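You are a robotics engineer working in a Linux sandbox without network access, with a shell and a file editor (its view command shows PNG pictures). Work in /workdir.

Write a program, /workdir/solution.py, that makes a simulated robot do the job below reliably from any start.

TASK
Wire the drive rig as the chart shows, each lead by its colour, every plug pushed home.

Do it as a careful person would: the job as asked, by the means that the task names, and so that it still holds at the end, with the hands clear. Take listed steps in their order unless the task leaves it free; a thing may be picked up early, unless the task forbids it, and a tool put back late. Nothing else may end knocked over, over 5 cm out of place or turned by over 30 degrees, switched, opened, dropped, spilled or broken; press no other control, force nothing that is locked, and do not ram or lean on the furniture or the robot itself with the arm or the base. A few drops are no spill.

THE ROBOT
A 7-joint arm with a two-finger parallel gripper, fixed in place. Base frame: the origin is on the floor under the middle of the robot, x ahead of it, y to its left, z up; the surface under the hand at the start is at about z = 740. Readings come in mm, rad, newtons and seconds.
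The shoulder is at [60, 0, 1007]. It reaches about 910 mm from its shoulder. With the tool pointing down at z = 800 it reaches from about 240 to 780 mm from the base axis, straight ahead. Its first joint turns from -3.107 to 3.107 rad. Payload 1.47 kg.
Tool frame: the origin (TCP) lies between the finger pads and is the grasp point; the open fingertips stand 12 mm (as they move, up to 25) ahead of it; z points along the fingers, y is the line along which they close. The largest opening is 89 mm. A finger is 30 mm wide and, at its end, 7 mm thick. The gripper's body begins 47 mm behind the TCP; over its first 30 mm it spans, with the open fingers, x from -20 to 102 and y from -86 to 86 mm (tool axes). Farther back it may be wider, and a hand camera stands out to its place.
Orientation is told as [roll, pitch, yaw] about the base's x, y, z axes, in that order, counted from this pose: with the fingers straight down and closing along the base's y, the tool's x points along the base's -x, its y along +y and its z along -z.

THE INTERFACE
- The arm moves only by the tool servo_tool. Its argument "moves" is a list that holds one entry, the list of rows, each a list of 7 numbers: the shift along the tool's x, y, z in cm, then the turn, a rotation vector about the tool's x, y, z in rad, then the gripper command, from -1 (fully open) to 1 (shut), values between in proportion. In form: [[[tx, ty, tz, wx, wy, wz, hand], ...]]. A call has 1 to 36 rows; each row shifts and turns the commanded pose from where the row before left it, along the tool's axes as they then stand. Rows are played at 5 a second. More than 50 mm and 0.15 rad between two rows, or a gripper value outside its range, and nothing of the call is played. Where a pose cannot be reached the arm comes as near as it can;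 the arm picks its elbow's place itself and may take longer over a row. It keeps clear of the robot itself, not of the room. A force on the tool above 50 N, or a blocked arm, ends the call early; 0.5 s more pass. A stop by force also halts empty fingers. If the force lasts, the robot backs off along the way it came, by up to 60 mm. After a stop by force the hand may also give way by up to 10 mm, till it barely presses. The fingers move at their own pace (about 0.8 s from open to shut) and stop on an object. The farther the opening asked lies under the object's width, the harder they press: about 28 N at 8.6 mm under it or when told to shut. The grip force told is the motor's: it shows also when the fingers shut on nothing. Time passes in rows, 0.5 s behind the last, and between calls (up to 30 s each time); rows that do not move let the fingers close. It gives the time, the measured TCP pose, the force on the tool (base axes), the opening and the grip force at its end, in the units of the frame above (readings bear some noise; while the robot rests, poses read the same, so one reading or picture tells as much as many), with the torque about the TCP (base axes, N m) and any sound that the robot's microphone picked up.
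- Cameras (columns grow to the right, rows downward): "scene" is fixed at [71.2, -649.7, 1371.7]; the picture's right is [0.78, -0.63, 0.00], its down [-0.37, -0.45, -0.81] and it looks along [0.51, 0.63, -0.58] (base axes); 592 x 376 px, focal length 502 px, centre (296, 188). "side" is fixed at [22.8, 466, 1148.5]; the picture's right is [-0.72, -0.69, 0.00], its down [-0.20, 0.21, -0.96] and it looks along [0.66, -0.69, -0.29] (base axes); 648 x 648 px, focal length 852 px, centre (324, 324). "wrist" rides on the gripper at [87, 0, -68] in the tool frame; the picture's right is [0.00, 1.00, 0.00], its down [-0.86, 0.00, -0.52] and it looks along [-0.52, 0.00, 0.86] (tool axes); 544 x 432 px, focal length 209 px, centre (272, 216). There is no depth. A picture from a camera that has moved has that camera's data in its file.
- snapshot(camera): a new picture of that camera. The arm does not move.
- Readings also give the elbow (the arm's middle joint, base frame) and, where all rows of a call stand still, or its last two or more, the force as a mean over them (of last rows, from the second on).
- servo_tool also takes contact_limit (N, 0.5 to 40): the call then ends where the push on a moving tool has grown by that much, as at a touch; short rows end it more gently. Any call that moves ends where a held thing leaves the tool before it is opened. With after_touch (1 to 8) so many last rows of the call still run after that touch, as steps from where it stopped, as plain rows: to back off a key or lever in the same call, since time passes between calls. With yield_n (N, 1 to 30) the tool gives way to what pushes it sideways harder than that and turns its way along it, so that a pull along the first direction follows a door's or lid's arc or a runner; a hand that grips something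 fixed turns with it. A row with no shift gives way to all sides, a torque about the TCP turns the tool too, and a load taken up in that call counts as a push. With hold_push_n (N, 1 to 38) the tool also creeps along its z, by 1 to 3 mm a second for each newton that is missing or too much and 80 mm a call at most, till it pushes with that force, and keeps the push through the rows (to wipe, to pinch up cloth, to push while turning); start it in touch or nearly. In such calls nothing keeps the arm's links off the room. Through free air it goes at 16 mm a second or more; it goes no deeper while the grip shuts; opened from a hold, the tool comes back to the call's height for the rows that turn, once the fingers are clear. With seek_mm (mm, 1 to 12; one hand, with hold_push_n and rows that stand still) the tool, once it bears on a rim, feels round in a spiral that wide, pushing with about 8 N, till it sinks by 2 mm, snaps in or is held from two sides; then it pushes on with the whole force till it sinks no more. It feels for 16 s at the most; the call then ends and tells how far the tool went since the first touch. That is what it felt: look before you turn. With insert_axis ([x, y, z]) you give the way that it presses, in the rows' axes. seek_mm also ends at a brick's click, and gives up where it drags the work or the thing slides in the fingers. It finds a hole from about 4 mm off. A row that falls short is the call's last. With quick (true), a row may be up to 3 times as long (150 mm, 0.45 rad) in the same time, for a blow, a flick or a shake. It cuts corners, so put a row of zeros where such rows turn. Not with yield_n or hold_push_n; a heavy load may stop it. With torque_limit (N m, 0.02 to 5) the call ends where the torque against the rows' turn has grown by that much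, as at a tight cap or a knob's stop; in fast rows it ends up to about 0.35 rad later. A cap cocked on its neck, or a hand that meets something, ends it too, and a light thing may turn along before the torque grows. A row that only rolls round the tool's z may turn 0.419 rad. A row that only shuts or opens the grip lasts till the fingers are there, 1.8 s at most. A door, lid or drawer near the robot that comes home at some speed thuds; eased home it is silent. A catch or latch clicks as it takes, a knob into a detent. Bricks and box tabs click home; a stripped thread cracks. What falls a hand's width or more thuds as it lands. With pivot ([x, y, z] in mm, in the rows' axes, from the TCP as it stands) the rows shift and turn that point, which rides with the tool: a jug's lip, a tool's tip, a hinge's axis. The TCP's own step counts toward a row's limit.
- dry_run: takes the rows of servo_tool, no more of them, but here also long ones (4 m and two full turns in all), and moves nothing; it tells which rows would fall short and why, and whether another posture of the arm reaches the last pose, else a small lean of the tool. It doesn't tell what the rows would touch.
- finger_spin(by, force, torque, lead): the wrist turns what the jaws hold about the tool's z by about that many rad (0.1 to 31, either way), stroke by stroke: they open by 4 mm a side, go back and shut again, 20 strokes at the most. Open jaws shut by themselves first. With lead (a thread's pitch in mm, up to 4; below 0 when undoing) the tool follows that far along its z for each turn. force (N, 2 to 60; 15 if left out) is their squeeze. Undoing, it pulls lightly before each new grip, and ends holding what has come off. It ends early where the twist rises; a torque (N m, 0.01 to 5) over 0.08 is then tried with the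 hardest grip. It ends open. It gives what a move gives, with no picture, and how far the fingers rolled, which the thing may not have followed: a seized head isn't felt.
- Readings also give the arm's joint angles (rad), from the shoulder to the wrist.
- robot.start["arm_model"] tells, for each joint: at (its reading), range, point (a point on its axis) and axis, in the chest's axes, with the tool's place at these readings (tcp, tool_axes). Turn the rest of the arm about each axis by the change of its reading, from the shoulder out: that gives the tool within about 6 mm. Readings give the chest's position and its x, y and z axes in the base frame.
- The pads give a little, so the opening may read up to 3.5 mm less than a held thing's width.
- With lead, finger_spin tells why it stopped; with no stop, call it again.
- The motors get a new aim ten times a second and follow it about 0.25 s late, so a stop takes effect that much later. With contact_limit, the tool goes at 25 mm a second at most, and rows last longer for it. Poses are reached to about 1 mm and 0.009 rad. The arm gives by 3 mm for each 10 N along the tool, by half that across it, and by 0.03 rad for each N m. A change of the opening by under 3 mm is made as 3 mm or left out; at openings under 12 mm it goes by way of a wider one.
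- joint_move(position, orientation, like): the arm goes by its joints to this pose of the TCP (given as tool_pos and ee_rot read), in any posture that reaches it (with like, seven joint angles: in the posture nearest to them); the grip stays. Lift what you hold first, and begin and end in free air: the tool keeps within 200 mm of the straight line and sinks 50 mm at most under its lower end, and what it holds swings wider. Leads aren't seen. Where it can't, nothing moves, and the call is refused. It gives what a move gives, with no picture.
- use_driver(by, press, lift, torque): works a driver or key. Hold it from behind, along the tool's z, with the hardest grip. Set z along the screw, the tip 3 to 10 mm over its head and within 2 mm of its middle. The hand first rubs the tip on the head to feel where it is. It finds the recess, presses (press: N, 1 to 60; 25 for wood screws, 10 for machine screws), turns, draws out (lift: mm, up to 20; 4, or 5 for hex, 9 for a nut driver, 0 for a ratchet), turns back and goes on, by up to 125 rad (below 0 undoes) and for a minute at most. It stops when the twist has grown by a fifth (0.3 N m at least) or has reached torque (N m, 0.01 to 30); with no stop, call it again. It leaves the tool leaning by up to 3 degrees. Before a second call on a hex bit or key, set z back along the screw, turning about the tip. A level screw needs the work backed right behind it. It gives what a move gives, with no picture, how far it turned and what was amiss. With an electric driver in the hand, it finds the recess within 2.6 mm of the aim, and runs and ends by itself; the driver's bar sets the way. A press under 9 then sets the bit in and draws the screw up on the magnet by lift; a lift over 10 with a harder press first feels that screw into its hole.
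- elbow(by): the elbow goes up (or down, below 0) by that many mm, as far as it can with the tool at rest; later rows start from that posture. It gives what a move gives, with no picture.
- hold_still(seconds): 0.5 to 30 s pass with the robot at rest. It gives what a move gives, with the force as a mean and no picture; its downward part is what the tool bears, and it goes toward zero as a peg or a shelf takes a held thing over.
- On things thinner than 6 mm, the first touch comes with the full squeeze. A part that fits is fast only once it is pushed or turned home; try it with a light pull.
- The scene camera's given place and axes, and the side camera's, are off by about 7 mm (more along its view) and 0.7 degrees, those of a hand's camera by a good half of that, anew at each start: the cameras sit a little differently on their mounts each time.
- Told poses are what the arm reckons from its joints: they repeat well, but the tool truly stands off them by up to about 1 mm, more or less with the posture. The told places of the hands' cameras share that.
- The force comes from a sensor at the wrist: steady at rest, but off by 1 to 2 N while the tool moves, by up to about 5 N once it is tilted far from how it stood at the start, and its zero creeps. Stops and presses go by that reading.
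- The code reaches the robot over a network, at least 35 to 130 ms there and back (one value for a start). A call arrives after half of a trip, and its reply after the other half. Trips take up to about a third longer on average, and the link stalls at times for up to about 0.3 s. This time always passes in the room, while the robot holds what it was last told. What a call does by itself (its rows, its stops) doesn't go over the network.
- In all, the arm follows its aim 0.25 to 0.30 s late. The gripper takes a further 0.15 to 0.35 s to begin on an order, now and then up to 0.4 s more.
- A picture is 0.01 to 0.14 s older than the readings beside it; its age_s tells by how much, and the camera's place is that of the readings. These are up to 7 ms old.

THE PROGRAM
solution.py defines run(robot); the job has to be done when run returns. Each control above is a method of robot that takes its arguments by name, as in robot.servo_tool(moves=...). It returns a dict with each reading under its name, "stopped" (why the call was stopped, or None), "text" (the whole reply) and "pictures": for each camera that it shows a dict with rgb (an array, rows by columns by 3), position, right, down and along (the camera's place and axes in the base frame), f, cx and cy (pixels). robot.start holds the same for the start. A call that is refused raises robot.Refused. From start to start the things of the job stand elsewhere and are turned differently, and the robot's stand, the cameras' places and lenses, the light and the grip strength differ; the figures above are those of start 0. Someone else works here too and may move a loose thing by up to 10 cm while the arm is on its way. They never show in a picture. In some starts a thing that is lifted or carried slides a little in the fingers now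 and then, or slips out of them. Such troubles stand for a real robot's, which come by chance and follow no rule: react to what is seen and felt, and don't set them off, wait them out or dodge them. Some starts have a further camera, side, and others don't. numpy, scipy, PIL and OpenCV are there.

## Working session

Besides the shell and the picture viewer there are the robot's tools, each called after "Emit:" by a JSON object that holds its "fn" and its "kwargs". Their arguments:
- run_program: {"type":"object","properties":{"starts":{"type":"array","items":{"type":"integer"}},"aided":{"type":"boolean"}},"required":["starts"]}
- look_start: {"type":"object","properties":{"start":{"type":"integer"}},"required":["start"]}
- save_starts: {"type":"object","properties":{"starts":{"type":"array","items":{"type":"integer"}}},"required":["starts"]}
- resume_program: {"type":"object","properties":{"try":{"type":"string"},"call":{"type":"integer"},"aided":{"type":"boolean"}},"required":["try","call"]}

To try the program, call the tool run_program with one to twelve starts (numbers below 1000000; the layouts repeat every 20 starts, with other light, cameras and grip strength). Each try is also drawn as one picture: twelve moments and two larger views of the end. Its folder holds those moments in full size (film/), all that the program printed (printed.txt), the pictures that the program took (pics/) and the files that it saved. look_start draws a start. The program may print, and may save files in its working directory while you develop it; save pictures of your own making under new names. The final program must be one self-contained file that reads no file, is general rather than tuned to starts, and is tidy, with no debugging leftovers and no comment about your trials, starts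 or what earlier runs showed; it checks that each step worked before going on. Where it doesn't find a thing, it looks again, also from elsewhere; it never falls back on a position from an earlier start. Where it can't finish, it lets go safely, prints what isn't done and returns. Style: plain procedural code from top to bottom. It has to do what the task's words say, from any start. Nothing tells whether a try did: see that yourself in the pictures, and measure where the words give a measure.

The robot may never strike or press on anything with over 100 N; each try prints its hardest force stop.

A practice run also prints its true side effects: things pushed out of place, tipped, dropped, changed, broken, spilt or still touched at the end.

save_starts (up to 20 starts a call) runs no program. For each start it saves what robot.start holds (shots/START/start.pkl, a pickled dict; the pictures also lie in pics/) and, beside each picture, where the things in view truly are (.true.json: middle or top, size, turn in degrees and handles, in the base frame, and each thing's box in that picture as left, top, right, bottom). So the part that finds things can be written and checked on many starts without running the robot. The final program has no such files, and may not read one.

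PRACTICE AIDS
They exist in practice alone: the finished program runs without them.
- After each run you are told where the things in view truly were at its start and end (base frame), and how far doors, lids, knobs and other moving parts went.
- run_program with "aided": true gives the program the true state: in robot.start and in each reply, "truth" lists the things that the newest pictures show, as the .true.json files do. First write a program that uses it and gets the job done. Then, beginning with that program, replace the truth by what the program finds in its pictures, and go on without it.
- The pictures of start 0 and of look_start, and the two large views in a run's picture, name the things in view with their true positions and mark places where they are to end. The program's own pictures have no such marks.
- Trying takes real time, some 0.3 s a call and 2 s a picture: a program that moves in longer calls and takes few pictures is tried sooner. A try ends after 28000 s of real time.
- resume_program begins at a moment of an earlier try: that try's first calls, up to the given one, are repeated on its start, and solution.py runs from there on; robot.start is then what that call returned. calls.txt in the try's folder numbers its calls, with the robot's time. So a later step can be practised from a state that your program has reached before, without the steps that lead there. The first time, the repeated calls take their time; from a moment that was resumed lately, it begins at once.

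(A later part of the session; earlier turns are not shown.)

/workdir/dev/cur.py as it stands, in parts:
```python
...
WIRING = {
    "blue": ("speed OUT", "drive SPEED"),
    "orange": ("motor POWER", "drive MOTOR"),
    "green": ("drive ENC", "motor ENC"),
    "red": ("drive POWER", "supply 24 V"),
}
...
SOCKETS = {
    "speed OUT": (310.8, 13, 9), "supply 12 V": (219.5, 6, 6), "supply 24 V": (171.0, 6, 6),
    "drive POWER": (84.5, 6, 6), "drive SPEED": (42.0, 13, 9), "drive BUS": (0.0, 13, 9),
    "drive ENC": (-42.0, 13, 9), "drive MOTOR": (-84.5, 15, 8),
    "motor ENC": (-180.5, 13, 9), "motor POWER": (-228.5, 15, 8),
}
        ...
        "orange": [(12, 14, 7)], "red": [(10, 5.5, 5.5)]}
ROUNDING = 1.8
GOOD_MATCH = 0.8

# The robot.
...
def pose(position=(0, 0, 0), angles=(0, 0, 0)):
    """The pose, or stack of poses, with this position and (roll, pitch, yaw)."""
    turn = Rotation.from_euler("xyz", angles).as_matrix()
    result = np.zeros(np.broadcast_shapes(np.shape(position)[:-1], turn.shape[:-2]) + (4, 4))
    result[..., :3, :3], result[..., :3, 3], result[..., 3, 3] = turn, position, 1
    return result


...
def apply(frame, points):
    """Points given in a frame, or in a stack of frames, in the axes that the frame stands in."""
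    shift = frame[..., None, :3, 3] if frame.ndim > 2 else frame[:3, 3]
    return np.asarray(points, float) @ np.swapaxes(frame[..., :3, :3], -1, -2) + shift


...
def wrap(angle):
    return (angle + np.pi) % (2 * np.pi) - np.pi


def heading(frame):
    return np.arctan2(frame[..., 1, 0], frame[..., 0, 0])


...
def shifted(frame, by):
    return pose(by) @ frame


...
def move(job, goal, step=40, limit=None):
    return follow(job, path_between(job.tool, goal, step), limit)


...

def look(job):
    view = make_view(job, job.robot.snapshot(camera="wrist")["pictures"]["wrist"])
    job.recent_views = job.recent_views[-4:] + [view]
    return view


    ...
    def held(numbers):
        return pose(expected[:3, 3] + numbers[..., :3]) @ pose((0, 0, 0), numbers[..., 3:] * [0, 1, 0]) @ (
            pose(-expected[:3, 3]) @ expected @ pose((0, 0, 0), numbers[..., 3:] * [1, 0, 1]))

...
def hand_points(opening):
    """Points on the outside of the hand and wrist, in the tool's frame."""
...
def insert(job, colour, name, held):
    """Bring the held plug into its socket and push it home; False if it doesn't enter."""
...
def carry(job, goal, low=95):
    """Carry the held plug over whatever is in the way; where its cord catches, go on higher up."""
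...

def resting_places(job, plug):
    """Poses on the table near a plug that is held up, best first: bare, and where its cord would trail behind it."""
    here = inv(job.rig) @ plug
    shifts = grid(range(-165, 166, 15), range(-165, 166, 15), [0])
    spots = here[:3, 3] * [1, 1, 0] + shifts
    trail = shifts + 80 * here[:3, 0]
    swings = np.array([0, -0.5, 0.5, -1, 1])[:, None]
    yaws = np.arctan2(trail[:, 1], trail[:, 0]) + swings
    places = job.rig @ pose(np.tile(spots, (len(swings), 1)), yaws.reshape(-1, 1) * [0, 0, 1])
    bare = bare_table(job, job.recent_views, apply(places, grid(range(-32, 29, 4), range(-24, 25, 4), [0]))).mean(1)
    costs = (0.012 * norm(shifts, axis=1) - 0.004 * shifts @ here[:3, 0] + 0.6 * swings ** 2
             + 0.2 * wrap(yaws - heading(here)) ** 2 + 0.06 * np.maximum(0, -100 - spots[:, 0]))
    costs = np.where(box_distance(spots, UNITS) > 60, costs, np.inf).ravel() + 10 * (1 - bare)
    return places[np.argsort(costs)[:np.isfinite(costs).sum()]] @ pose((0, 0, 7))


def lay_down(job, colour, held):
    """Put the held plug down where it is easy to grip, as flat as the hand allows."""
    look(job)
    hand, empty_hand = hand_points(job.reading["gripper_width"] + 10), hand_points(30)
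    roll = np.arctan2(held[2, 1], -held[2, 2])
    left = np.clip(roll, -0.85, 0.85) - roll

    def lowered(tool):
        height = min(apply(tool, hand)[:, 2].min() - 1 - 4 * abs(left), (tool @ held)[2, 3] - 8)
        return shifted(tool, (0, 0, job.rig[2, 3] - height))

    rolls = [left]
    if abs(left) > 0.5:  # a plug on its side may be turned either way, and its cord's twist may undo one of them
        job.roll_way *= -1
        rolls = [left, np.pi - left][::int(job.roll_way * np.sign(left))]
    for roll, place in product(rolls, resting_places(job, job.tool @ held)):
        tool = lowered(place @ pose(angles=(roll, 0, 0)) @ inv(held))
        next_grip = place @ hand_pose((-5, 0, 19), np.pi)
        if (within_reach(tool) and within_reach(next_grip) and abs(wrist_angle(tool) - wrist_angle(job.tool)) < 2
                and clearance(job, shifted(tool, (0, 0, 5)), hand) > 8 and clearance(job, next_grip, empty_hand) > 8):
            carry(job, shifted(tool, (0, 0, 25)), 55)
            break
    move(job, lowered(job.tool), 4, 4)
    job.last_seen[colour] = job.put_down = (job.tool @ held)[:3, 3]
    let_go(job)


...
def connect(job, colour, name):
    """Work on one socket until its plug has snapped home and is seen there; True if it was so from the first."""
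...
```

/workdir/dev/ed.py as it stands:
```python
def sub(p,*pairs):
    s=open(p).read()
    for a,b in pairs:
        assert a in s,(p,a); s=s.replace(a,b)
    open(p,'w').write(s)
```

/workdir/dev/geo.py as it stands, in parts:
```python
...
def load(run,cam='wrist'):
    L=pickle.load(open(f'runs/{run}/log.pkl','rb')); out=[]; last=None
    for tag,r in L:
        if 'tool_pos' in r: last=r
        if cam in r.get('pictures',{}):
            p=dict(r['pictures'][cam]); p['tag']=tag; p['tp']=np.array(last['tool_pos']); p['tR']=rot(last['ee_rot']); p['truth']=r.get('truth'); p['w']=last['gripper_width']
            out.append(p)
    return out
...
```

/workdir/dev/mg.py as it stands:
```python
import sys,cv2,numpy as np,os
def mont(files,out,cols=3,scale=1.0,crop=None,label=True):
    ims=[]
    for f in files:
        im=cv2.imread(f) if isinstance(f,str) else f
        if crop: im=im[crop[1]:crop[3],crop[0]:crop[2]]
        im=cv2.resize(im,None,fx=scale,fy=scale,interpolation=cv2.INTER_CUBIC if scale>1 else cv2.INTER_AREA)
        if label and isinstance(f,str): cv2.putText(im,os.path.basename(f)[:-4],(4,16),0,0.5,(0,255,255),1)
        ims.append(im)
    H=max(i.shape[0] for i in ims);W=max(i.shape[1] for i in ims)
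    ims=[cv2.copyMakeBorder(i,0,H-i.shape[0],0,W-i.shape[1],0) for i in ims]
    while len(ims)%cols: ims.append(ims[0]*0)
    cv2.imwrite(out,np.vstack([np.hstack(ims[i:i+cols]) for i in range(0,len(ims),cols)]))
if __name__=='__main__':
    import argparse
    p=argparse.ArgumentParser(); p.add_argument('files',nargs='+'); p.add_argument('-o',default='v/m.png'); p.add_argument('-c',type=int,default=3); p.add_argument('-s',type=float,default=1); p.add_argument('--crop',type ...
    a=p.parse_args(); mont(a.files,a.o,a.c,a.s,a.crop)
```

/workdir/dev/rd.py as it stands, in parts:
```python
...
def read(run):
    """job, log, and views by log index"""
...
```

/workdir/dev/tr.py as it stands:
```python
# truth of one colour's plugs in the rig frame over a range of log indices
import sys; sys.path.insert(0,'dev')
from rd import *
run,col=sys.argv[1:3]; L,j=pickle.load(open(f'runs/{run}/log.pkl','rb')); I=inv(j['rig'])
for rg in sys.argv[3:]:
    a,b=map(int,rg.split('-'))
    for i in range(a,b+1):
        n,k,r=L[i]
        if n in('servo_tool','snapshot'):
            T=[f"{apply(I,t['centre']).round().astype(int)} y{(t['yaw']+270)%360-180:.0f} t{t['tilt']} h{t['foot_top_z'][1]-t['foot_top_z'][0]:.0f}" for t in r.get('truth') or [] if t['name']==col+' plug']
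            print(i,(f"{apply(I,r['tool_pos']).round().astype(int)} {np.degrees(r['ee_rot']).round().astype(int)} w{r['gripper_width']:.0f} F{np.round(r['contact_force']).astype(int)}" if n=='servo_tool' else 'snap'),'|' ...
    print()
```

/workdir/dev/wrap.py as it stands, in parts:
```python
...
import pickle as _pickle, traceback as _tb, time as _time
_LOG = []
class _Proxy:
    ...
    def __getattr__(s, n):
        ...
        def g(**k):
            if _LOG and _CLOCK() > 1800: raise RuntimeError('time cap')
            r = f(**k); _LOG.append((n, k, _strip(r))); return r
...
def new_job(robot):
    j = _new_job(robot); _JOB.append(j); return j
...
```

View /workdir/v/a.png

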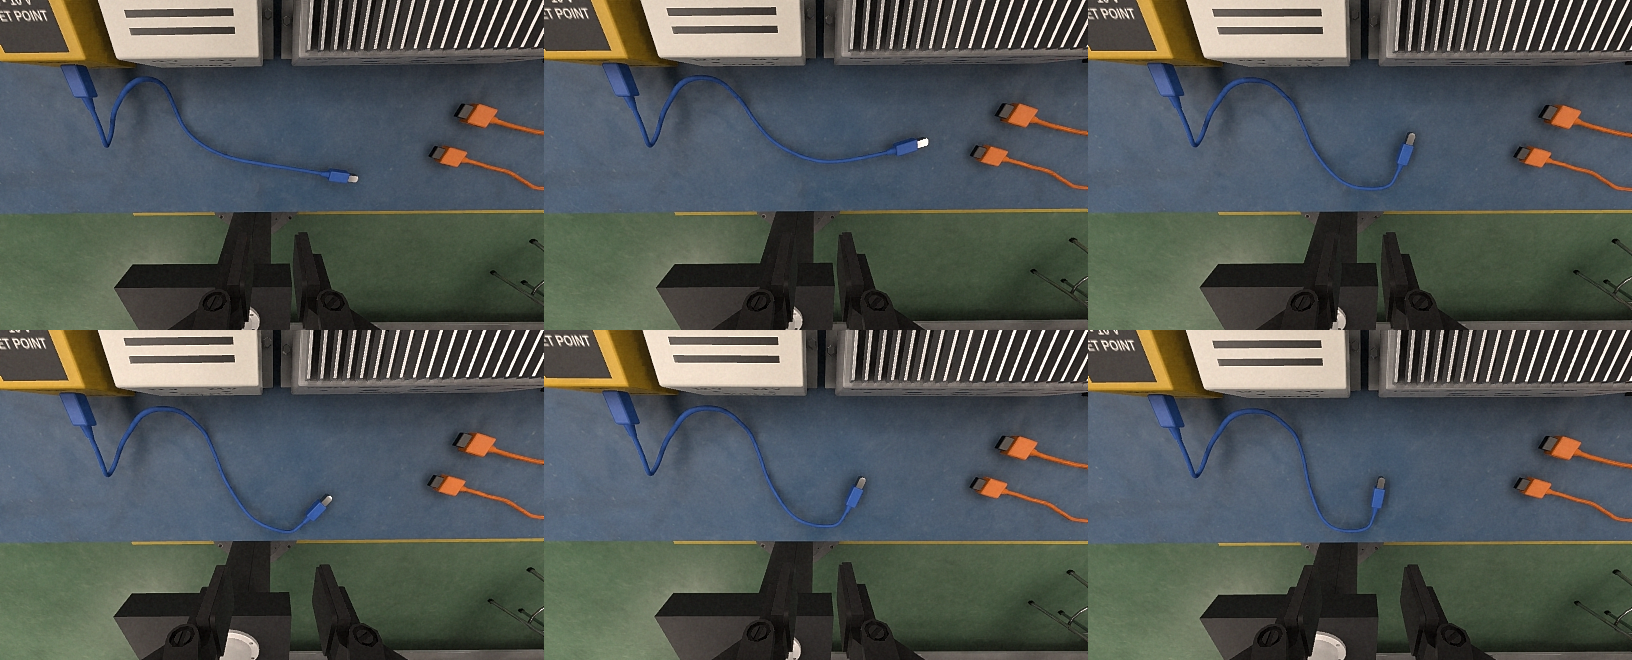

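```bash
cd /workdir && python3 - <<'E'
import sys; sys.path.insert(0,'dev')
from rd import *
for run in ('015_start19','015_start29','015_start20'):
    L,j=pickle.load(open(f'runs/{run}/log.pkl','rb')); seen=set()
    for n,a,r in L[:30]:
        if n[0]!='#':
            for t in r.get('truth') or []:
                if 'lead' in t['name'] and t['name'] not in seen:
                    seen.add(t['name']); C=np.array(t['corners']); print(run,t['name'],apply(inv(j['rig']),t['centre']).round(),apply(inv(j['rig']),C)[:,:2].round().tolist())
E
ls dev; cat dev/x*.py | head -60
```

```text
015_start19 blue rig lead [-61. 148.   2.] [[-26.0, 221.0], [-64.0, 230.0], [-102.0, 54.0], [-55.0, 45.0]]
015_start19 red rig lead [135. 178.   2.] [[174.0, 90.0], [146.0, 261.0], [103.0, 247.0], [130.0, 70.0]]
015_start19 green rig lead [ 163. -140.    2.] [[190.0, -220.0], [170.0, -37.0], [123.0, -44.0], [156.0, -225.0]]
015_start19 orange rig lead [-102. -219.    2.] [[-54.0, -127.0], [-100.0, -115.0], [-135.0, -296.0], [-101.0, -303.0]]
015_start29 blue rig lead [-77. 244.   3.] [[-43.0, 316.0], [-82.0, 326.0], [-117.0, 149.0], [-70.0, 141.0]]
015_start29 red rig lead [168. 224.   3.] [[189.0, 123.0], [188.0, 304.0], [142.0, 299.0], [141.0, 124.0]]
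015_start29 green rig lead [ 236. -147.    3.] [[294.0, -210.0], [202.0, -50.0], [162.0, -76.0], [264.0, -228.0]]
015_start29 orange rig lead [-129. -119.    3.] [[-63.0, -39.0], [-106.0, -18.0], [-179.0, -188.0], [-147.0, -202.0]]
015_start20 blue rig lead [-98. 184.   3.] [[-52.0, 91.0], [-95.0, 263.0], [-134.0, 257.0], [-99.0, 80.0]]
015_start20 red rig lead [174. 191.   3.] [[213.0, 264.0], [167.0, 270.0], [124.0, 100.0], [170.0, 88.0]]
015_start20 green rig lead [ 151. -179.    3.] [[196.0, -97.0], [156.0, -70.0], [122.0, -260.0], [160.0, -259.0]]
015_start20 orange rig lead [ -55. -201.    3.] [[-30.0, -280.0], [-46.0, -93.0], [-90.0, -112.0], [-65.0, -285.0]]
an.py
ba.py
base.py
br.py
cur.py
det.py
e1.py
ed.py
geo.py
loose.pkl
mg.py
mk.sh
mont.py
ov.py
rd.py
sh.py
t1.py
t10.py
t11.py
t12.py
t13.py
t14.py
t15.py
t2.py
t3.py
t4.py
t5.py
t6.py
t7.py
t8.py
t9.py
tr.py
vw.py
wrap.py
x1.py
x2.py
x_survey.py
xp.py
def run(robot):
    job=restore(robot); I=inv(job.rig); way=job.rig[:3,0]
    def rep(tag):
        r=job.reading; print(tag,apply(I,job.tool[:3,3]).round(1),np.degrees(r['ee_rot']).round(1),'F',r['contact_force'],'T',r['torque'],'w',r['gripper_width'],'t',r['clock'],(r['stopped'] or '')[:60],r.get('heard',''))
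    def go(d,n,**o):
        rows=[[*(np.array(d)/n@job.rig[:3,:3].T@job.tool[:3,:3]/10).tolist(),0,0,0,1.0]]*n+[[0,0,0,0,0,0,1.0]]*o.pop('rest',0)
        try: note(job,robot.servo_tool(moves=[rows],**o))
        except Exception as e: print('refused',o,e)
    ready=job.tool.copy(); rep('start')
    for dy,dz in ((1.5,0),(2.5,0),(-1.5,0),(-2.5,0),(0,1.5),(0,2.5),(0,-1.5),(0,-2.5)):
        move(job,shifted(ready,(0,dy,dz)),5); rep(f'at {dy} {dz}')
        go((13,0,0),6,contact_limit=9); rep('   in')
        move(job,shifted(job.tool,(-12,0,0)),5)
    ax=(way@job.tool[:3,:3]).tolist()
    move(job,ready,5); rep('ready')
    go((27,0,0),12,yield_n=1.5); rep('yield push')
    go((0,0,0),3,yield_n=1.5); rep('yield relax')
    go((-30,0,0),10); rep('pull'); settle(job,ready); rep('ready')
    go((10,0,0),4); rep('in')
    go((0,0,0),8,hold_push_n=20,insert_axis=ax,yield_n=1.5); rep('hold+yield')
    go((0,0,0),8,hold_push_n=20,insert_axis=ax); rep('hold')
    go((0,0,0),3,hold_push_n=1,insert_axis=ax); rep('ease')
    go((-30,0,0),10); rep('pull'); settle(job,ready); rep('ready')
    go((27,0,0),12,yield_n=1.5,contact_limit=25); rep('yield push lim')

def run(robot):
    job = new_job(robot); job.rig = pose((560, -200, 740)); job.chart = None
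    OFF = {'blue': -2, 'green': -2, 'orange': -0.5, 'red': 0.5}
    def true(colour, near):
        r = job.robot.snapshot(camera='wrist')
        T = [t for t in r['truth'] if t['name'] == colour + ' plug']
        t = min(T, key=lambda t: norm(np.array(t['centre'][:2]) - near[:2]))
        a = np.radians(t['yaw'] + 90)
        return pose(np.array(t['centre']) + OFF[colour] * np.array([np.cos(a), np.sin(a), 0]), (0, 0, a)), t
    first = robot.start['tool_pos'][1] < -130 and robot.start['tool_pos'][1] > -136
    T0 = {c: [t for t in robot.start['truth'] if t['name'] == c + ' plug'] for c in ('blue', 'orange')}
    colour = 'blue' if first else 'orange'
    near = np.array(min(T0[colour], key=lambda t: t['centre'][0])['centre'], float)
    if first:
        for w in (15, 30, 45, 60, 75):
            job.grip = 1 - 2 * w / 89
            travel(job, hand_pose((400, -200, 775), np.pi)) if w == 15 else set_opening(job, w)
            move(job, hand_pose((400, -200, 750), np.pi), 1.0, 2)
            print('tip', job.reading['gripper_width'], job.tool[2, 3] - 740, job.reading['contact_force'])
            move(job, hand_pose((400, -200, 770), np.pi), 5)
    for slant, aside, lift in ((0.32, 15, 0), (0, 0, 5), (0.3, 0, 5), (0.5, 0, 5), (0.5, -7, 5), (0.5, 7, 5), (0.7, 0, 5), (0.7, -7, 5), (0.9, 0, 5), (0, 7, 5), (1.1, -7, 5)):
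        travel(job, hand_pose((near[0] - 30, near[1], 880), np.pi))
        plug, t0 = true(colour, near); near = plug[:3, 3]
        side = 1 if plug[0, 1] < 0 else -1
        frame = plug @ pose((0, 0, 0), (0, 0, -side * slant))
        pts = np.concatenate([grid(*b.T) for b in plug_boxes(colour)] + [grid([-22.5], [-3, 3], [0])] * bool(lift))
        along = apply(inv(frame) @ plug, pts)[:, 0]; opening = np.ptp(along) + 12
        tool = frame @ hand_pose(((along.min() + along.max()) / 2, side * aside, 0), np.pi / 2 * (1 if frame[0, 1] < 0 else -1))
        tool[2, 3] = 740 + 1 + lift + tip_depth(opening - 10)
        job.grip = 1 - 2 * opening / 89
        follow(job, route(job, shifted(tool, (0, 0, 20)), 100, 30))
        ok = glide(job, shifted(tool, (0, 0, 20)), tool, 4, 5); dz = job.tool[2, 3] - tool[2, 3]; F = job.reading['contact_force']
        set_opening(job, 0); w = job.reading['gripper_width']
        move(job, shifted(job.tool, (0, 0, 60)), 5, 8); w2 = job.reading['gripper_width']
        p2, t = true(colour, near)
```

View /workdir/runs/015_start19/film/00_0s.png

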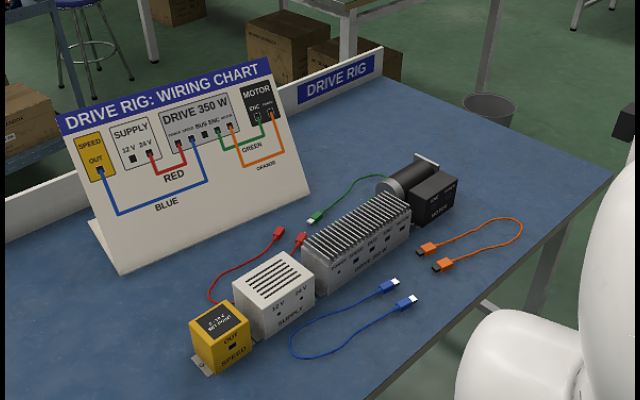

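```bash
cd /workdir && cat > dev/rs.py <<'E'
# usage: python3 dev/rs.py RUN:logidx:colour:socket ... -> solution.py that resumes with connect() at those moments
import sys,pickle,numpy as np,subprocess
subprocess.run('cat src/[a-g]_*.py > dev/cur.py',shell=True)
S=[]
for s in sys.argv[1:]:
    run,k,col,name=s.split(':'); k=int(k)
    L,j=pickle.load(open(f'runs/{run}/log.pkl','rb'))
    st={q:j[q].tolist() for q in('rig','mount_error','colour_cast','chart','chart_box') if j.get(q) is not None}
    seen=L[k][2][0][:3,3].tolist()
    while L[k][0]!='#ease_posture': k-=1
    while L[k][0]!='servo_tool': k-=1
    call=sum(l[0][0]!='#' for l in L[1:k+1])
    pl={l[1]['args'][2] for l in L[:k] if l[0]=='#insert' and l[2]}
    S.append((L[k][2]['tool_pos'],st,sorted(pl),col,name,seen,L[k][1]['moves'][0][-1][6])); print(run,'call',call,pl)
pre=f'''

STATES={S!r}
def run(robot):
    _,st,pl,col,name,seen,grip=min(STATES,key=lambda s:norm(np.array(s[0])-robot.start['tool_pos']))
    job=new_job(robot); job.grip=grip
    for k,v in st.items(): setattr(job,k,np.array(v))
    v=look(job); job.lens=SimpleNamespace(mount=inv(v.tool)@v.camera,focal=v.focal,centre=v.centre)
    job.plugged,job.snapped=set(pl),set(pl); job.last_seen[col]=np.array(seen)
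    global _CAP; _CAP=robot.start['clock']+420
    connect(job,col,name); print(name in job.snapped, job.doubted)
'''
open('solution.py','w').write(open('dev/cur.py').read()+pre+open('dev/wrap.py').read())
E
sed -i 's/^_LOG = \[\]/_LOG = []; _CAP = 1800/; s/> 1800: raise/> _CAP: raise/' dev/wrap.py
cat > /tmp/e.py <<'E'
import sys; sys.path.insert(0,'dev')
from ed import sub
sub('src/g_job.py',
('''def resting_places(job, plug):''',
'''def straighten_cord(job, name, held):
    """Draw the held plug away from this socket along the front of the rig, so that their cord sheds its kinks."""
    y = SOCKETS[name][0]
    side = -np.sign(y)
    near, far = (job.rig @ pose((-100, y + side * part * CORD_LENGTH, 65), (0, 0, side * np.pi / 2)) for part in (0.6, 0.9))
    tool = pose(angles=(0, 0, heading(near) - heading(job.tool @ held))) @ job.tool
    tool = shifted(tool, near[:3, 3] - (tool @ held)[:3, 3])
    if carry(job, tool):
        move(job, shifted(tool, far[:3, 3] - near[:3, 3]), 5, 4)


def resting_places(job, plug):'''),
('''    look(job)
    hand, empty_hand = hand_points(job.reading["gripper_width"] + 10), hand_points(30)
    roll = np.arctan2(held[2, 1], -held[2, 2])
    left = np.clip(roll, -0.85, 0.85) - roll
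''','''    roll = np.arctan2(held[2, 1], -held[2, 2])
    left = np.clip(roll, -0.85, 0.85) - roll
    for name in job.plugged & set(WIRING[colour]) if left else ():  # it is a kink that has rolled the plug over
        straighten_cord(job, name, held)
    look(job)
    hand, empty_hand = hand_points(job.reading["gripper_width"] + 10), hand_points(30)
'''))
sub('src/a_head.py',('ROUNDING = 1.8\n','ROUNDING = 1.8\nCORD_LENGTH = 440.0\n'))
E
python3 /tmp/e.py; python3 dev/rs.py "015_start19:97:blue:drive SPEED" "015_start29:312:green:motor ENC" "014_start7:79:blue:drive SPEED" "014_start16:269:green:motor ENC" "014_start19:669:green:motor ENC" "014_start15:118:blue:drive SPEED"
```

```text
015_start19 call 62 {'speed OUT'}
015_start29 call 202 {'drive ENC', 'drive SPEED', 'motor POWER', 'drive MOTOR', 'speed OUT'}
014_start7 call 47 {'speed OUT'}
014_start16 call 166 {'drive ENC', 'drive SPEED', 'motor POWER', 'drive MOTOR', 'speed OUT'}
014_start19 call 418 {'motor POWER', 'drive MOTOR', 'drive ENC', 'speed OUT'}
014_start15 call 69 {'speed OUT'}
```

Emit:
{"fn": "resume_program", "kwargs": {"try": "015_start19", "call": 62, "aided": true}}

```text
start 19: the program ran to its end; ended at 238 s after 52 calls; force stops 0; side effects: none; picture: runs/016_start19/film.png
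truly, at the start (base frame, mm): blue rig lead middle [449.0, -77.0, 743.0]; blue plug middle [403.0, -194.0, 747.0], turned 170.0 degrees; blue plug middle [450.0, -202.0, 747.0], turned 169.0 degrees; red rig lead middle [645.0, -48.0, 743.0]; red plug middle [648.0, -175.0, 747.0], turned -155.0 degrees; red plug middle [691.0, -155.0, 747.0], turned -155.0 degrees; green rig lead middle [672.0, -366.0, 743.0]; green plug middle [628.0, -248.0, 747.0], turned 9.0 degrees; green plug middle [675.0, -240.0, 747.0], turned 9.0 degrees; orange rig lead middle [407.0, -444.0, 743.0]; orange plug middle [414.0, -319.0, 747.0], turned -14.0 degrees; orange plug middle [461.0, -330.0, 747.0], turned -14.0 degrees
truly, at the end (base frame, mm): blue rig lead middle [436.0, -50.0, 764.0]; blue plug middle [498.0, -183.0, 782.0], turned 90.0 degrees; blue plug middle [498.0, 85.0, 782.0], turned -90.0 degrees; red rig lead middle [645.0, -48.0, 743.0]; red plug middle [648.0, -175.0, 747.0], turned -155.0 degrees; red plug middle [691.0, -155.0, 747.0], turned -155.0 degrees; green rig lead middle [672.0, -366.0, 743.0]; green plug middle [628.0, -248.0, 747.0], turned 9.0 degrees; green plug middle [675.0, -240.0, 747.0], turned 9.0 degrees; orange rig lead middle [407.0, -445.0, 743.0]; orange plug middle [413.0, -322.0, 747.0], turned -14.0 degrees; orange plug middle [461.0, -330.0, 747.0], turned -14.0 degrees
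True set()
cpu 25 calls 53 pics 12
```

Emit:
{"fn": "resume_program", "kwargs": {"try": "014_start7", "call": 47, "aided": true}}

```text
start 7: the program ran to its end; ended at 218 s after 52 calls; force stops 0; side effects: none; picture: runs/017_start7/film.png
truly, at the start (base frame, mm): blue rig lead middle [282.0, -95.0, 743.0]; blue plug middle [291.0, -220.0, 747.0], turned -164.0 degrees; blue plug middle [337.0, -207.0, 747.0], turned -164.0 degrees; red rig lead middle [585.0, -37.0, 743.0]; red plug middle [544.0, -154.0, 747.0], turned 172.0 degrees; red plug middle [592.0, -161.0, 747.0], turned 172.0 degrees; green rig lead middle [588.0, -404.0, 743.0]; green plug middle [524.0, -296.0, 747.0], turned 20.0 degrees; green plug middle [569.0, -280.0, 747.0], turned 20.0 degrees; orange rig lead middle [366.0, -461.0, 743.0]; orange plug middle [331.0, -341.0, 747.0], turned 5.0 degrees; orange plug middle [378.0, -336.0, 747.0], turned 5.0 degrees; wiring chart middle [790.0, -109.0, 873.0], turned -101.0 degrees
truly, at the end (base frame, mm): blue rig lead middle [296.0, -48.0, 762.0]; blue plug middle [398.0, -183.0, 782.0], turned -90.0 degrees; blue plug middle [398.0, 84.0, 782.0], turned -87.0 degrees; red rig lead middle [585.0, -37.0, 743.0]; red plug middle [544.0, -154.0, 747.0], turned 172.0 degrees; red plug middle [592.0, -161.0, 747.0], turned 172.0 degrees; green rig lead middle [588.0, -404.0, 743.0]; green plug middle [524.0, -296.0, 747.0], turned 20.0 degrees; green plug middle [569.0, -280.0, 747.0], turned 20.0 degrees; orange rig lead middle [366.0, -461.0, 743.0]; orange plug middle [331.0, -341.0, 747.0], turned 5.0 degrees; orange plug middle [378.0, -336.0, 747.0], turned 5.0 degrees
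True set()
cpu 25 calls 53 pics 12
```

Emit:
{"fn": "resume_program", "kwargs": {"try": "015_start29", "call": 202, "aided": true}}

```text
start 29: the program ran to its end; ended at 719 s after 98 calls; force stops 0; side effects: none; picture: runs/018_start29/film.png
truly, at the start (base frame, mm): blue rig lead middle [283.0, 219.0, 743.0]; blue plug middle [239.0, 101.0, 747.0], turned 170.0 degrees; blue plug middle [286.0, 93.0, 747.0], turned 170.0 degrees; red rig lead middle [528.0, 199.0, 743.0]; red plug middle [500.0, 78.0, 747.0], turned 178.0 degrees; red plug middle [548.0, 77.0, 747.0], turned 178.0 degrees; green rig lead middle [596.0, -172.0, 743.0]; green plug middle [509.0, -82.0, 747.0], turned 33.0 degrees; green plug middle [550.0, -56.0, 747.0], turned 33.0 degrees; orange rig lead middle [231.0, -144.0, 743.0]; orange plug middle [263.0, -23.0, 747.0], turned -26.0 degrees; orange plug middle [306.0, -44.0, 747.0], turned -26.0 degrees
truly, at the end (base frame, mm): blue rig lead middle [286.0, 169.0, 765.0]; blue plug middle [348.0, 17.0, 782.0], turned -92.0 degrees; blue plug middle [349.0, 285.0, 782.0], turned -90.0 degrees; red rig lead middle [528.0, 199.0, 743.0]; red plug middle [500.0, 78.0, 747.0], turned 178.0 degrees; red plug middle [548.0, 77.0, 747.0], turned 178.0 degrees; green rig lead middle [255.0, -150.0, 766.0]; green plug middle [348.0, -66.0, 782.0], turned -92.0 degrees; green plug middle [348.0, -206.0, 782.0], turned -90.0 degrees; orange rig lead middle [233.0, -195.0, 758.0]; orange plug middle [348.0, -109.0, 782.0], turned -90.0 degrees; orange plug middle [348.0, -254.0, 782.0], turned -90.0 degrees
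True set()
cpu 51 calls 99 pics 22
```

```bash
cd /workdir; python3 dev/br.py 016_start19 017_start7 018_start29; python3 dev/tr.py 016_start19 blue 24-36 | cut -c1-120;  python3 dev/tr.py 018_start29 green 24-36 | cut -c1-120
```

```text
== 016_start19 rig [ 509. -226.]
 JM
[13] t141 blue (1 fits) at [-120   43    7] rpy [ 90  -1 -99] m1.5 g6/24 g6/24 pick w14.0 laid[-105  -69   54]
[48] t192 blue (1 fits) at [-78 -56   8] rpy [  2   2 -68] m1.6 g1/25 g1/25 pick w15.2 held1.3 <snap> drive SPEED:in gap-1.0
end 238.4
== 017_start7 rig [ 409. -226.]
[11] t112 blue (1 fits) at [-126   10    8] rpy [  90    2 -103] m1.5 g5/24 g6/24 pick w14.0 laid[-137  -64   53]
[46] t164 blue (1 fits) at [-78 -63   7] rpy [   0   -1 -101] m1.6 g1/25 g1/25 pick w14.8 held1.3 seek <snap> drive SPEED:in gap0.0
end 217.8
== 018_start29 rig [360. -25.]
[11] t456 green (1 fits) at [160 -16  10] rpy [-79   6  44] m1.5 g6/24 g6/24 pick w13.9 laid[-72 388  44] JM
[49] t536 green (1 fits) at [-124  361    9] rpy [91  3 89] m1.6 g8/24 g8/24 pick w13.9 laid[-136  348   54]
[84] t593 green (1 fits) at [-87 350  10] rpy [91 10 83] m1.7 g11/24 g11/24 pick w13.9 laid[-64 380  55]
[119] t650 green (1 fits) at [-124  341    8] rpy [-1  2 79] m1.5 g0/25 g0/25 pick w15.2 held1.3 <snap> motor ENC:in gap0.3
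end 718.5
24 [-118   48   47] [ 1 -1 81] w25 F[0 0 0] | [-120   43    7] y-101 t90 h15 ; [-11 311  41] y0 t90 h14 
25 [-119   49   26] [ 1 -1 81] w25 F[0 0 0] | [-120   43    7] y-101 t90 h15 ; [-11 311  41] y0 t90 h14 
26 [-119   49   27] [ 1 -1 81] w14 F[0 0 1] | [-120   43    7] y-113 t90 h16 ; [-11 311  41] y0 t90 h14 
28 [-118   48   47] [ 1 -1 81] w14 F[0 0 0] | [-120   42   27] y-114 t90 h16 ; [-11 311  41] y0 t90 h14 
29 [-100   51   84] [ 1 -1 90] w14 F[0 0 0] | [-101   45   63] y-104 t90 h15 ; [-11 311  41] y0 t90 h14 
31 [-100  -80   85] [ 1 -1 90] w14 F[0 0 0] | [-101  -87   65] y-105 t90 h15 ; [-11 311  41] y0 t90 h14 
32 snap | [-101  -87   65] y-105 t90 h15 ; [-11 311  41] y0 t90 h14 
33 [-85 -59  61] [-49   0 121] w14 F[ 2 -3  0] | [-68 -56  48] y121 t90 h21 ; [-12 311  41] y0 t90 h14 
35 [-85 -59  34] [-49   0 121] w14 F[ 2 -3  1] | [-69 -56  21] y121 t90 h20 ; [-12 311  41] y0 t90 h14 
36 [-85 -59  34] [-49   0 121] w25 F[ 2 -3  1] | [-66 -54   9] y127 t86 h23 ; [-12 311  41] y0 t90 h14 

24 [159 -22  31] [ -11   -3 -137] w14 F[ 0 -1  0] | [-12 -42  42] y0 t89 h15 ; [160 -15  10] y74 t83 h23 
26 [163 -25  50] [ -11   -3 -137] w14 F[ 0 -1  0] | [-12 -42  42] y0 t89 h15 ; [164 -18  29] y74 t83 h23 
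27 [-32 157 136] [ -11   -3 -102] w14 F[ 0 -1  0] | [-12 -42  42] y0 t90 h14 ; [-35 163 115] y109 t83 h23 
28 [-97 217  87] [-11  -3 -91] w14 F[ 0 -1  0] | [-12 -42  42] y0 t90 h14 ; [-101  222   66] y120 t83 h23 
30 [-97 349  85] [-11  -3 -91] w14 F[ 0 -1  0] | [-12 -42  42] y0 t90 h14 ; [-101  355   64] y120 t83 h23 
31 snap | [-12 -42  42] y0 t90 h14 ; [-101  355   64] y120 t83 h23 
32 [-83 384  60] [-50   3 -65] w14 F[-1 -2  0] | [-12 -41  42] y-4 t90 h14 ; [-101  384   47] y116 t91 h21 
34 [-83 385  35] [-50   3 -65] w14 F[-1 -2  0] | [-12 -41  42] y-4 t90 h14 ; [-101  385   22] y116 t91 h22 
35 [-83 385  35] [-50   3 -65] w25 F[-1  0  0] | [-12 -41  42] y-3 t90 h14 ; [-125  362    9] y-2 t84 h20 
36 [-72 388  44] [-49   3 -66] w25 F[-1  0  0] | [-12 -41  42] y-3 t90 h14 ; [-125  362    8] y-1 t85 h19 
```

Emit:
{"fn": "resume_program", "kwargs": {"try": "014_start16", "call": 166, "aided": true}}

```text
start 16: the program ran to its end; ended at 661 s after 96 calls; force stops 0; side effects: none; picture: runs/019_start16/film.png
truly, at the start (base frame, mm): blue rig lead middle [334.0, 58.0, 743.0]; blue plug middle [284.0, -50.0, 747.0], turned 155.0 degrees; blue plug middle [328.0, -70.0, 747.0], turned 155.0 degrees; red rig lead middle [534.0, 103.0, 743.0]; red plug middle [518.0, -23.0, 747.0], turned -164.0 degrees; red plug middle [564.0, -10.0, 747.0], turned -164.0 degrees; green rig lead middle [599.0, -279.0, 743.0]; green plug middle [564.0, -159.0, 747.0], turned 5.0 degrees; green plug middle [612.0, -154.0, 747.0], turned 5.0 degrees; orange rig lead middle [264.0, -278.0, 743.0]; orange plug middle [267.0, -153.0, 747.0], turned -12.0 degrees; orange plug middle [313.0, -163.0, 747.0], turned -12.0 degrees
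truly, at the end (base frame, mm): blue rig lead middle [345.0, 67.0, 763.0]; blue plug middle [398.0, -83.0, 782.0], turned -90.0 degrees; blue plug middle [398.0, 185.0, 782.0], turned -89.0 degrees; red rig lead middle [534.0, 103.0, 743.0]; red plug middle [518.0, -23.0, 747.0], turned -164.0 degrees; red plug middle [564.0, -10.0, 747.0], turned -164.0 degrees; green rig lead middle [299.0, -248.0, 764.0]; green plug middle [398.0, -166.0, 782.0], turned -92.0 degrees; green plug middle [398.0, -306.0, 782.0], turned -89.0 degrees; orange rig lead middle [293.0, -299.0, 758.0]; orange plug middle [398.0, -209.0, 782.0], turned -90.0 degrees; orange plug middle [397.0, -354.0, 782.0], turned -92.0 degrees
True set()
cpu 52 calls 97 pics 22
```

Emit:
{"fn": "resume_program", "kwargs": {"try": "014_start19", "call": 418, "aided": true}}

```text
start 19: the program ran to its end; ended at 1197 s after 53 calls; force stops 0; side effects: none; picture: runs/020_start19/film.png
truly, at the start (base frame, mm): blue rig lead middle [449.0, -77.0, 743.0]; blue plug middle [403.0, -194.0, 747.0], turned 170.0 degrees; blue plug middle [450.0, -202.0, 747.0], turned 169.0 degrees; red rig lead middle [645.0, -48.0, 743.0]; red plug middle [648.0, -175.0, 747.0], turned -155.0 degrees; red plug middle [691.0, -155.0, 747.0], turned -155.0 degrees; green rig lead middle [672.0, -366.0, 743.0]; green plug middle [628.0, -248.0, 747.0], turned 9.0 degrees; green plug middle [675.0, -240.0, 747.0], turned 9.0 degrees; orange rig lead middle [407.0, -444.0, 743.0]; orange plug middle [414.0, -319.0, 747.0], turned -14.0 degrees; orange plug middle [461.0, -330.0, 747.0], turned -14.0 degrees
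truly, at the end (base frame, mm): blue rig lead middle [438.0, 4.0, 758.0]; blue plug middle [370.0, -171.0, 747.0], turned 117.0 degrees; blue plug middle [499.0, 85.0, 782.0], turned -90.0 degrees; red rig lead middle [645.0, -48.0, 743.0]; red plug middle [648.0, -175.0, 747.0], turned -155.0 degrees; red plug middle [691.0, -155.0, 747.0], turned -155.0 degrees; green rig lead middle [389.0, -332.0, 775.0]; green plug middle [497.0, -267.0, 782.0], turned -92.0 degrees; green plug middle [498.0, -406.0, 782.0], turned 90.0 degrees; orange rig lead middle [382.0, -389.0, 759.0]; orange plug middle [498.0, -309.0, 782.0], turned -91.0 degrees; orange plug middle [498.0, -454.0, 782.0], turned -90.0 degrees
True set()
cpu 25 calls 54 pics 12
```

Emit:
{"fn": "resume_program", "kwargs": {"try": "014_start15", "call": 69, "aided": true}}

```text
start 15: the program ran to its end; ended at 432 s after 116 calls; force stops 0; side effects: none; picture: runs/021_start15/film.png
truly, at the start (base frame, mm): blue rig lead middle [371.0, 135.0, 743.0]; blue plug middle [354.0, 11.0, 747.0], turned -177.0 degrees; blue plug middle [402.0, 14.0, 747.0], turned -177.0 degrees; red rig lead middle [584.0, 142.0, 743.0]; red plug middle [558.0, 21.0, 747.0], turned 179.0 degrees; red plug middle [606.0, 20.0, 747.0], turned 179.0 degrees; green rig lead middle [601.0, -194.0, 743.0]; green plug middle [562.0, -75.0, 747.0], turned 8.0 degrees; green plug middle [609.0, -69.0, 747.0], turned 7.0 degrees; orange rig lead middle [370.0, -226.0, 743.0]; orange plug middle [375.0, -101.0, 747.0], turned -13.0 degrees; orange plug middle [421.0, -112.0, 747.0], turned -13.0 degrees
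truly, at the end (base frame, mm): blue rig lead middle [313.0, 38.0, 750.0]; blue plug middle [448.0, 17.0, 782.0], turned -90.0 degrees; blue plug middle [401.0, 88.0, 749.0], turned -110.0 degrees; red rig lead middle [584.0, 142.0, 743.0]; red plug middle [558.0, 21.0, 747.0], turned 179.0 degrees; red plug middle [606.0, 20.0, 747.0], turned 179.0 degrees; green rig lead middle [601.0, -194.0, 743.0]; green plug middle [562.0, -75.0, 747.0], turned 8.0 degrees; green plug middle [609.0, -69.0, 747.0], turned 7.0 degrees; orange rig lead middle [370.0, -226.0, 743.0]; orange plug middle [374.0, -101.0, 747.0], turned -14.0 degrees; orange plug middle [422.0, -112.0, 747.0], turned -13.0 degrees
True {'speed OUT'}
cpu 54 calls 117 pics 25
```

```bash
cd /workdir; python3 dev/br.py 019_start16 020_start19 021_start15; python3 dev/tr.py 021_start15 blue 26-38 61-73 96-108 | cut -c1-120
```

```text
== 019_start16 rig [ 409. -125.]
[11] t397 green (1 fits) at [169 -17   7] rpy [91  1 41] m1.4 g6/24 g6/24 pick w14.0 laid[-49 392  55]
[47] t469 green (1 fits) at [-113  366    8] rpy [90 -1 93] m1.5 g9/24 g8/24 pick w14.0 laid[-137  348   55]
[82] t528 green (1 fits) at [-90 351   8] rpy [90  3 84] m1.6 g11/24 g12/24 pick w14.4 laid[-62 392  55]
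[117] t586 green (1 fits) at [-119  352    7] rpy [ 2  2 87] m1.5 g1/25 g1/25 pick w14.8 held1.2 seek <snap> motor ENC:in gap-0.1
end 661.1
== 020_start19 rig [ 509. -226.]
[11] t1060 green (1 fits) at [141  -6  11] rpy [104   8  56] m1.6 g6/24 g6/24 pick w14.0 laid[-63 392  53]
[47] t1128 green (1 fits) at [-109  345    7] rpy [-2 -1 90] m1.6 g1/25 g1/25 pick w15.2 held1.3 <snap> motor ENC:in gap-0.5
end 1196.7
== 021_start15 rig [459. -26.]
[16] t180 blue (2 fits) at [-123   38    8] rpy [ 91   1 -74] m1.6 g6/24 g5/24 pick w14.0 laid[-119  -42   54]
[51] t227 blue (1 fits) at [-82 -27   8] rpy [-91   4 -46] m1.6 g9/51 g9/24 pick w14.0 <pop> laid[ -94 -124   56]
[87] t294 blue (1 fits) at [-103 -186   11] rpy [ 76   9 -25] m1.7 g16/52 g15/52 pick w41.8 laid[-116  -94   71]
[120] t360 blue (1 fits) at [ -61 -104   15] rpy [ 16   5 -51] m1.7 g8/25 g8/25 pick w15.1 held1.2 seek drive SPEED:in gap2.4 <snap> PRESS gap-0.7
end 432.3
26 [-123   42   71] [  0  -2 105] w25 F[0 0 0] | [-122   37    8] y-165 t87 h18 ; [-12 310  42] y2 t89 h15 
27 [-124   42   46] [  0  -2 106] w25 F[0 0 0] | [-122   37    8] y-165 t87 h18 ; [-12 310  42] y2 t89 h15 
28 [-124   42   26] [  0  -2 106] w25 F[0 0 0] | [-122   37    8] y-165 t87 h18 ; [-12 310  42] y2 t89 h15 
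29 [-124   42   26] [  0  -2 106] w14 F[0 0 0] | [-122   37    8] y-169 t88 h18 ; [-12 310  42] y2 t89 h15 
31 [-123   42   47] [  0  -2 106] w14 F[0 0 0] | [-121   37   29] y-169 t88 h17 ; [-12 310  42] y2 t89 h15 
32 [-101   50   83] [-1 -2 90] w14 F[0 0 0] | [-101   45   65] y170 t88 h17 ; [-12 310  42] y2 t89 h15 
34 [-102  -82   83] [ 0 -2 90] w14 F[0 1 0] | [-101  -87   65] y-180 t88 h17 ; [-12 310  42] y3 t89 h15 
35 snap | [-101  -87   65] y-180 t88 h17 ; [-12 310  42] y3 t89 h15 
36 [-100  -30   60] [-49  -1 126] w14 F[0 0 0] | [-85 -26  49] y127 t89 h21 ; [-12 310  42] y3 t89 h15 
38 [-100  -30   35] [-49  -1 126] w14 F[0 0 0] | [-85 -26  23] y127 t89 h21 ; [-12 310  42] y3 t89 h15 

61 [-87 -21  73] [  1   3 134] w24 F[0 0 0] | [-80 -27   9] y-136 t81 h22 ; [-12 310  42] y3 t89 h15 
62 [-86 -21  46] [  1   3 134] w24 F[0 0 0] | [-80 -27   9] y-136 t81 h22 ; [-12 310  42] y3 t89 h15 
63 [-85 -23  28] [  1   4 134] w24 F[1 0 0] | [-80 -27   9] y-136 t81 h22 ; [-12 310  42] y3 t89 h15 
64 [-85 -23  27] [  1   4 135] w14 F[0 0 0] | [-81 -28   9] y-130 t82 h22 ; [-12 310  42] y3 t89 h15 
66 [-86 -22  48] [  1   4 135] w14 F[0 1 0] | [-82 -27  30] y-130 t82 h22 ; [-12 310  42] y3 t89 h15 
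67 [-100   52   84] [ 1  4 90] w14 F[1 0 0] | [-100   45   66] y-175 t82 h22 ; [-12 310  42] y3 t89 h14 
69 [-100  -81   84] [ 1  4 90] w14 F[0 1 0] | [-100  -87   66] y-172 t82 h22 ; [-12 310  42] y3 t89 h14 
70 snap | [-100  -87   66] y-172 t82 h22 ; [-12 310  42] y3 t89 h14 
71 [ -98 -108   73] [ 20  16 123] w14 F[1 5 0] | [ -97 -120   58] y-45 t95 h24 ; [-13 307  42] y12 t90 h14 
72 [-100 -146   61] [ 50   7 155] w14 F[1 0 0] | [ -99 -162   50] y-35 t89 h21 ; [-46 146  10] y10 t90 h20 pop

97 [-102 -202   74] [   0    0 -103] w52 F[1 0 0] | [-102 -185   11] y-64 t78 h28 ; [-46 146  10] y10 t90 h20 
98 [-101 -203   48] [   0    0 -103] w52 F[1 1 0] | [-102 -185   11] y-64 t78 h28 ; [-46 146  10] y10 t90 h20 
99 [-101 -203   28] [   0    0 -103] w52 F[1 0 0] | [-102 -186   11] y-64 t78 h28 ; [-46 146  10] y10 t90 h20 
100 [-101 -203   29] [   0    0 -103] w42 F[1 0 0] | [-101 -186   11] y-61 t79 h28 ; [-46 146  10] y10 t90 h20 
102 [-101 -203   49] [   0    0 -103] w42 F[1 1 0] | [-101 -186   31] y-61 t79 h27 ; [-46 145  10] y10 t90 h20 
103 [-116   38   82] [   0    0 -168] w42 F[0 0 0] | [-100   45   64] y-126 t79 h28 ; [-70 177  12] y-95 t80 h28 
105 [-114  -95   82] [   0    0 -169] w42 F[1 1 0] | [-99 -87  65] y-124 t79 h27 ; [-54 112  10] y-13 t75 h26 
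106 snap | [-99 -87  65] y-124 t79 h27 ; [-54 112  10] y-13 t75 h26 
107 [-114  -95   41] [   0    0 -169] w42 F[0 0 0] | [-99 -87  23] y-126 t79 h27 ; [-55 113   9] y-16 t79 h22 
108 [-114  -95   41] [   0    0 -169] w52 F[1 1 0] | [ -60 -105   14] y-53 t84 h23 ; [-55 114   9] y-18 t79 h22 
```

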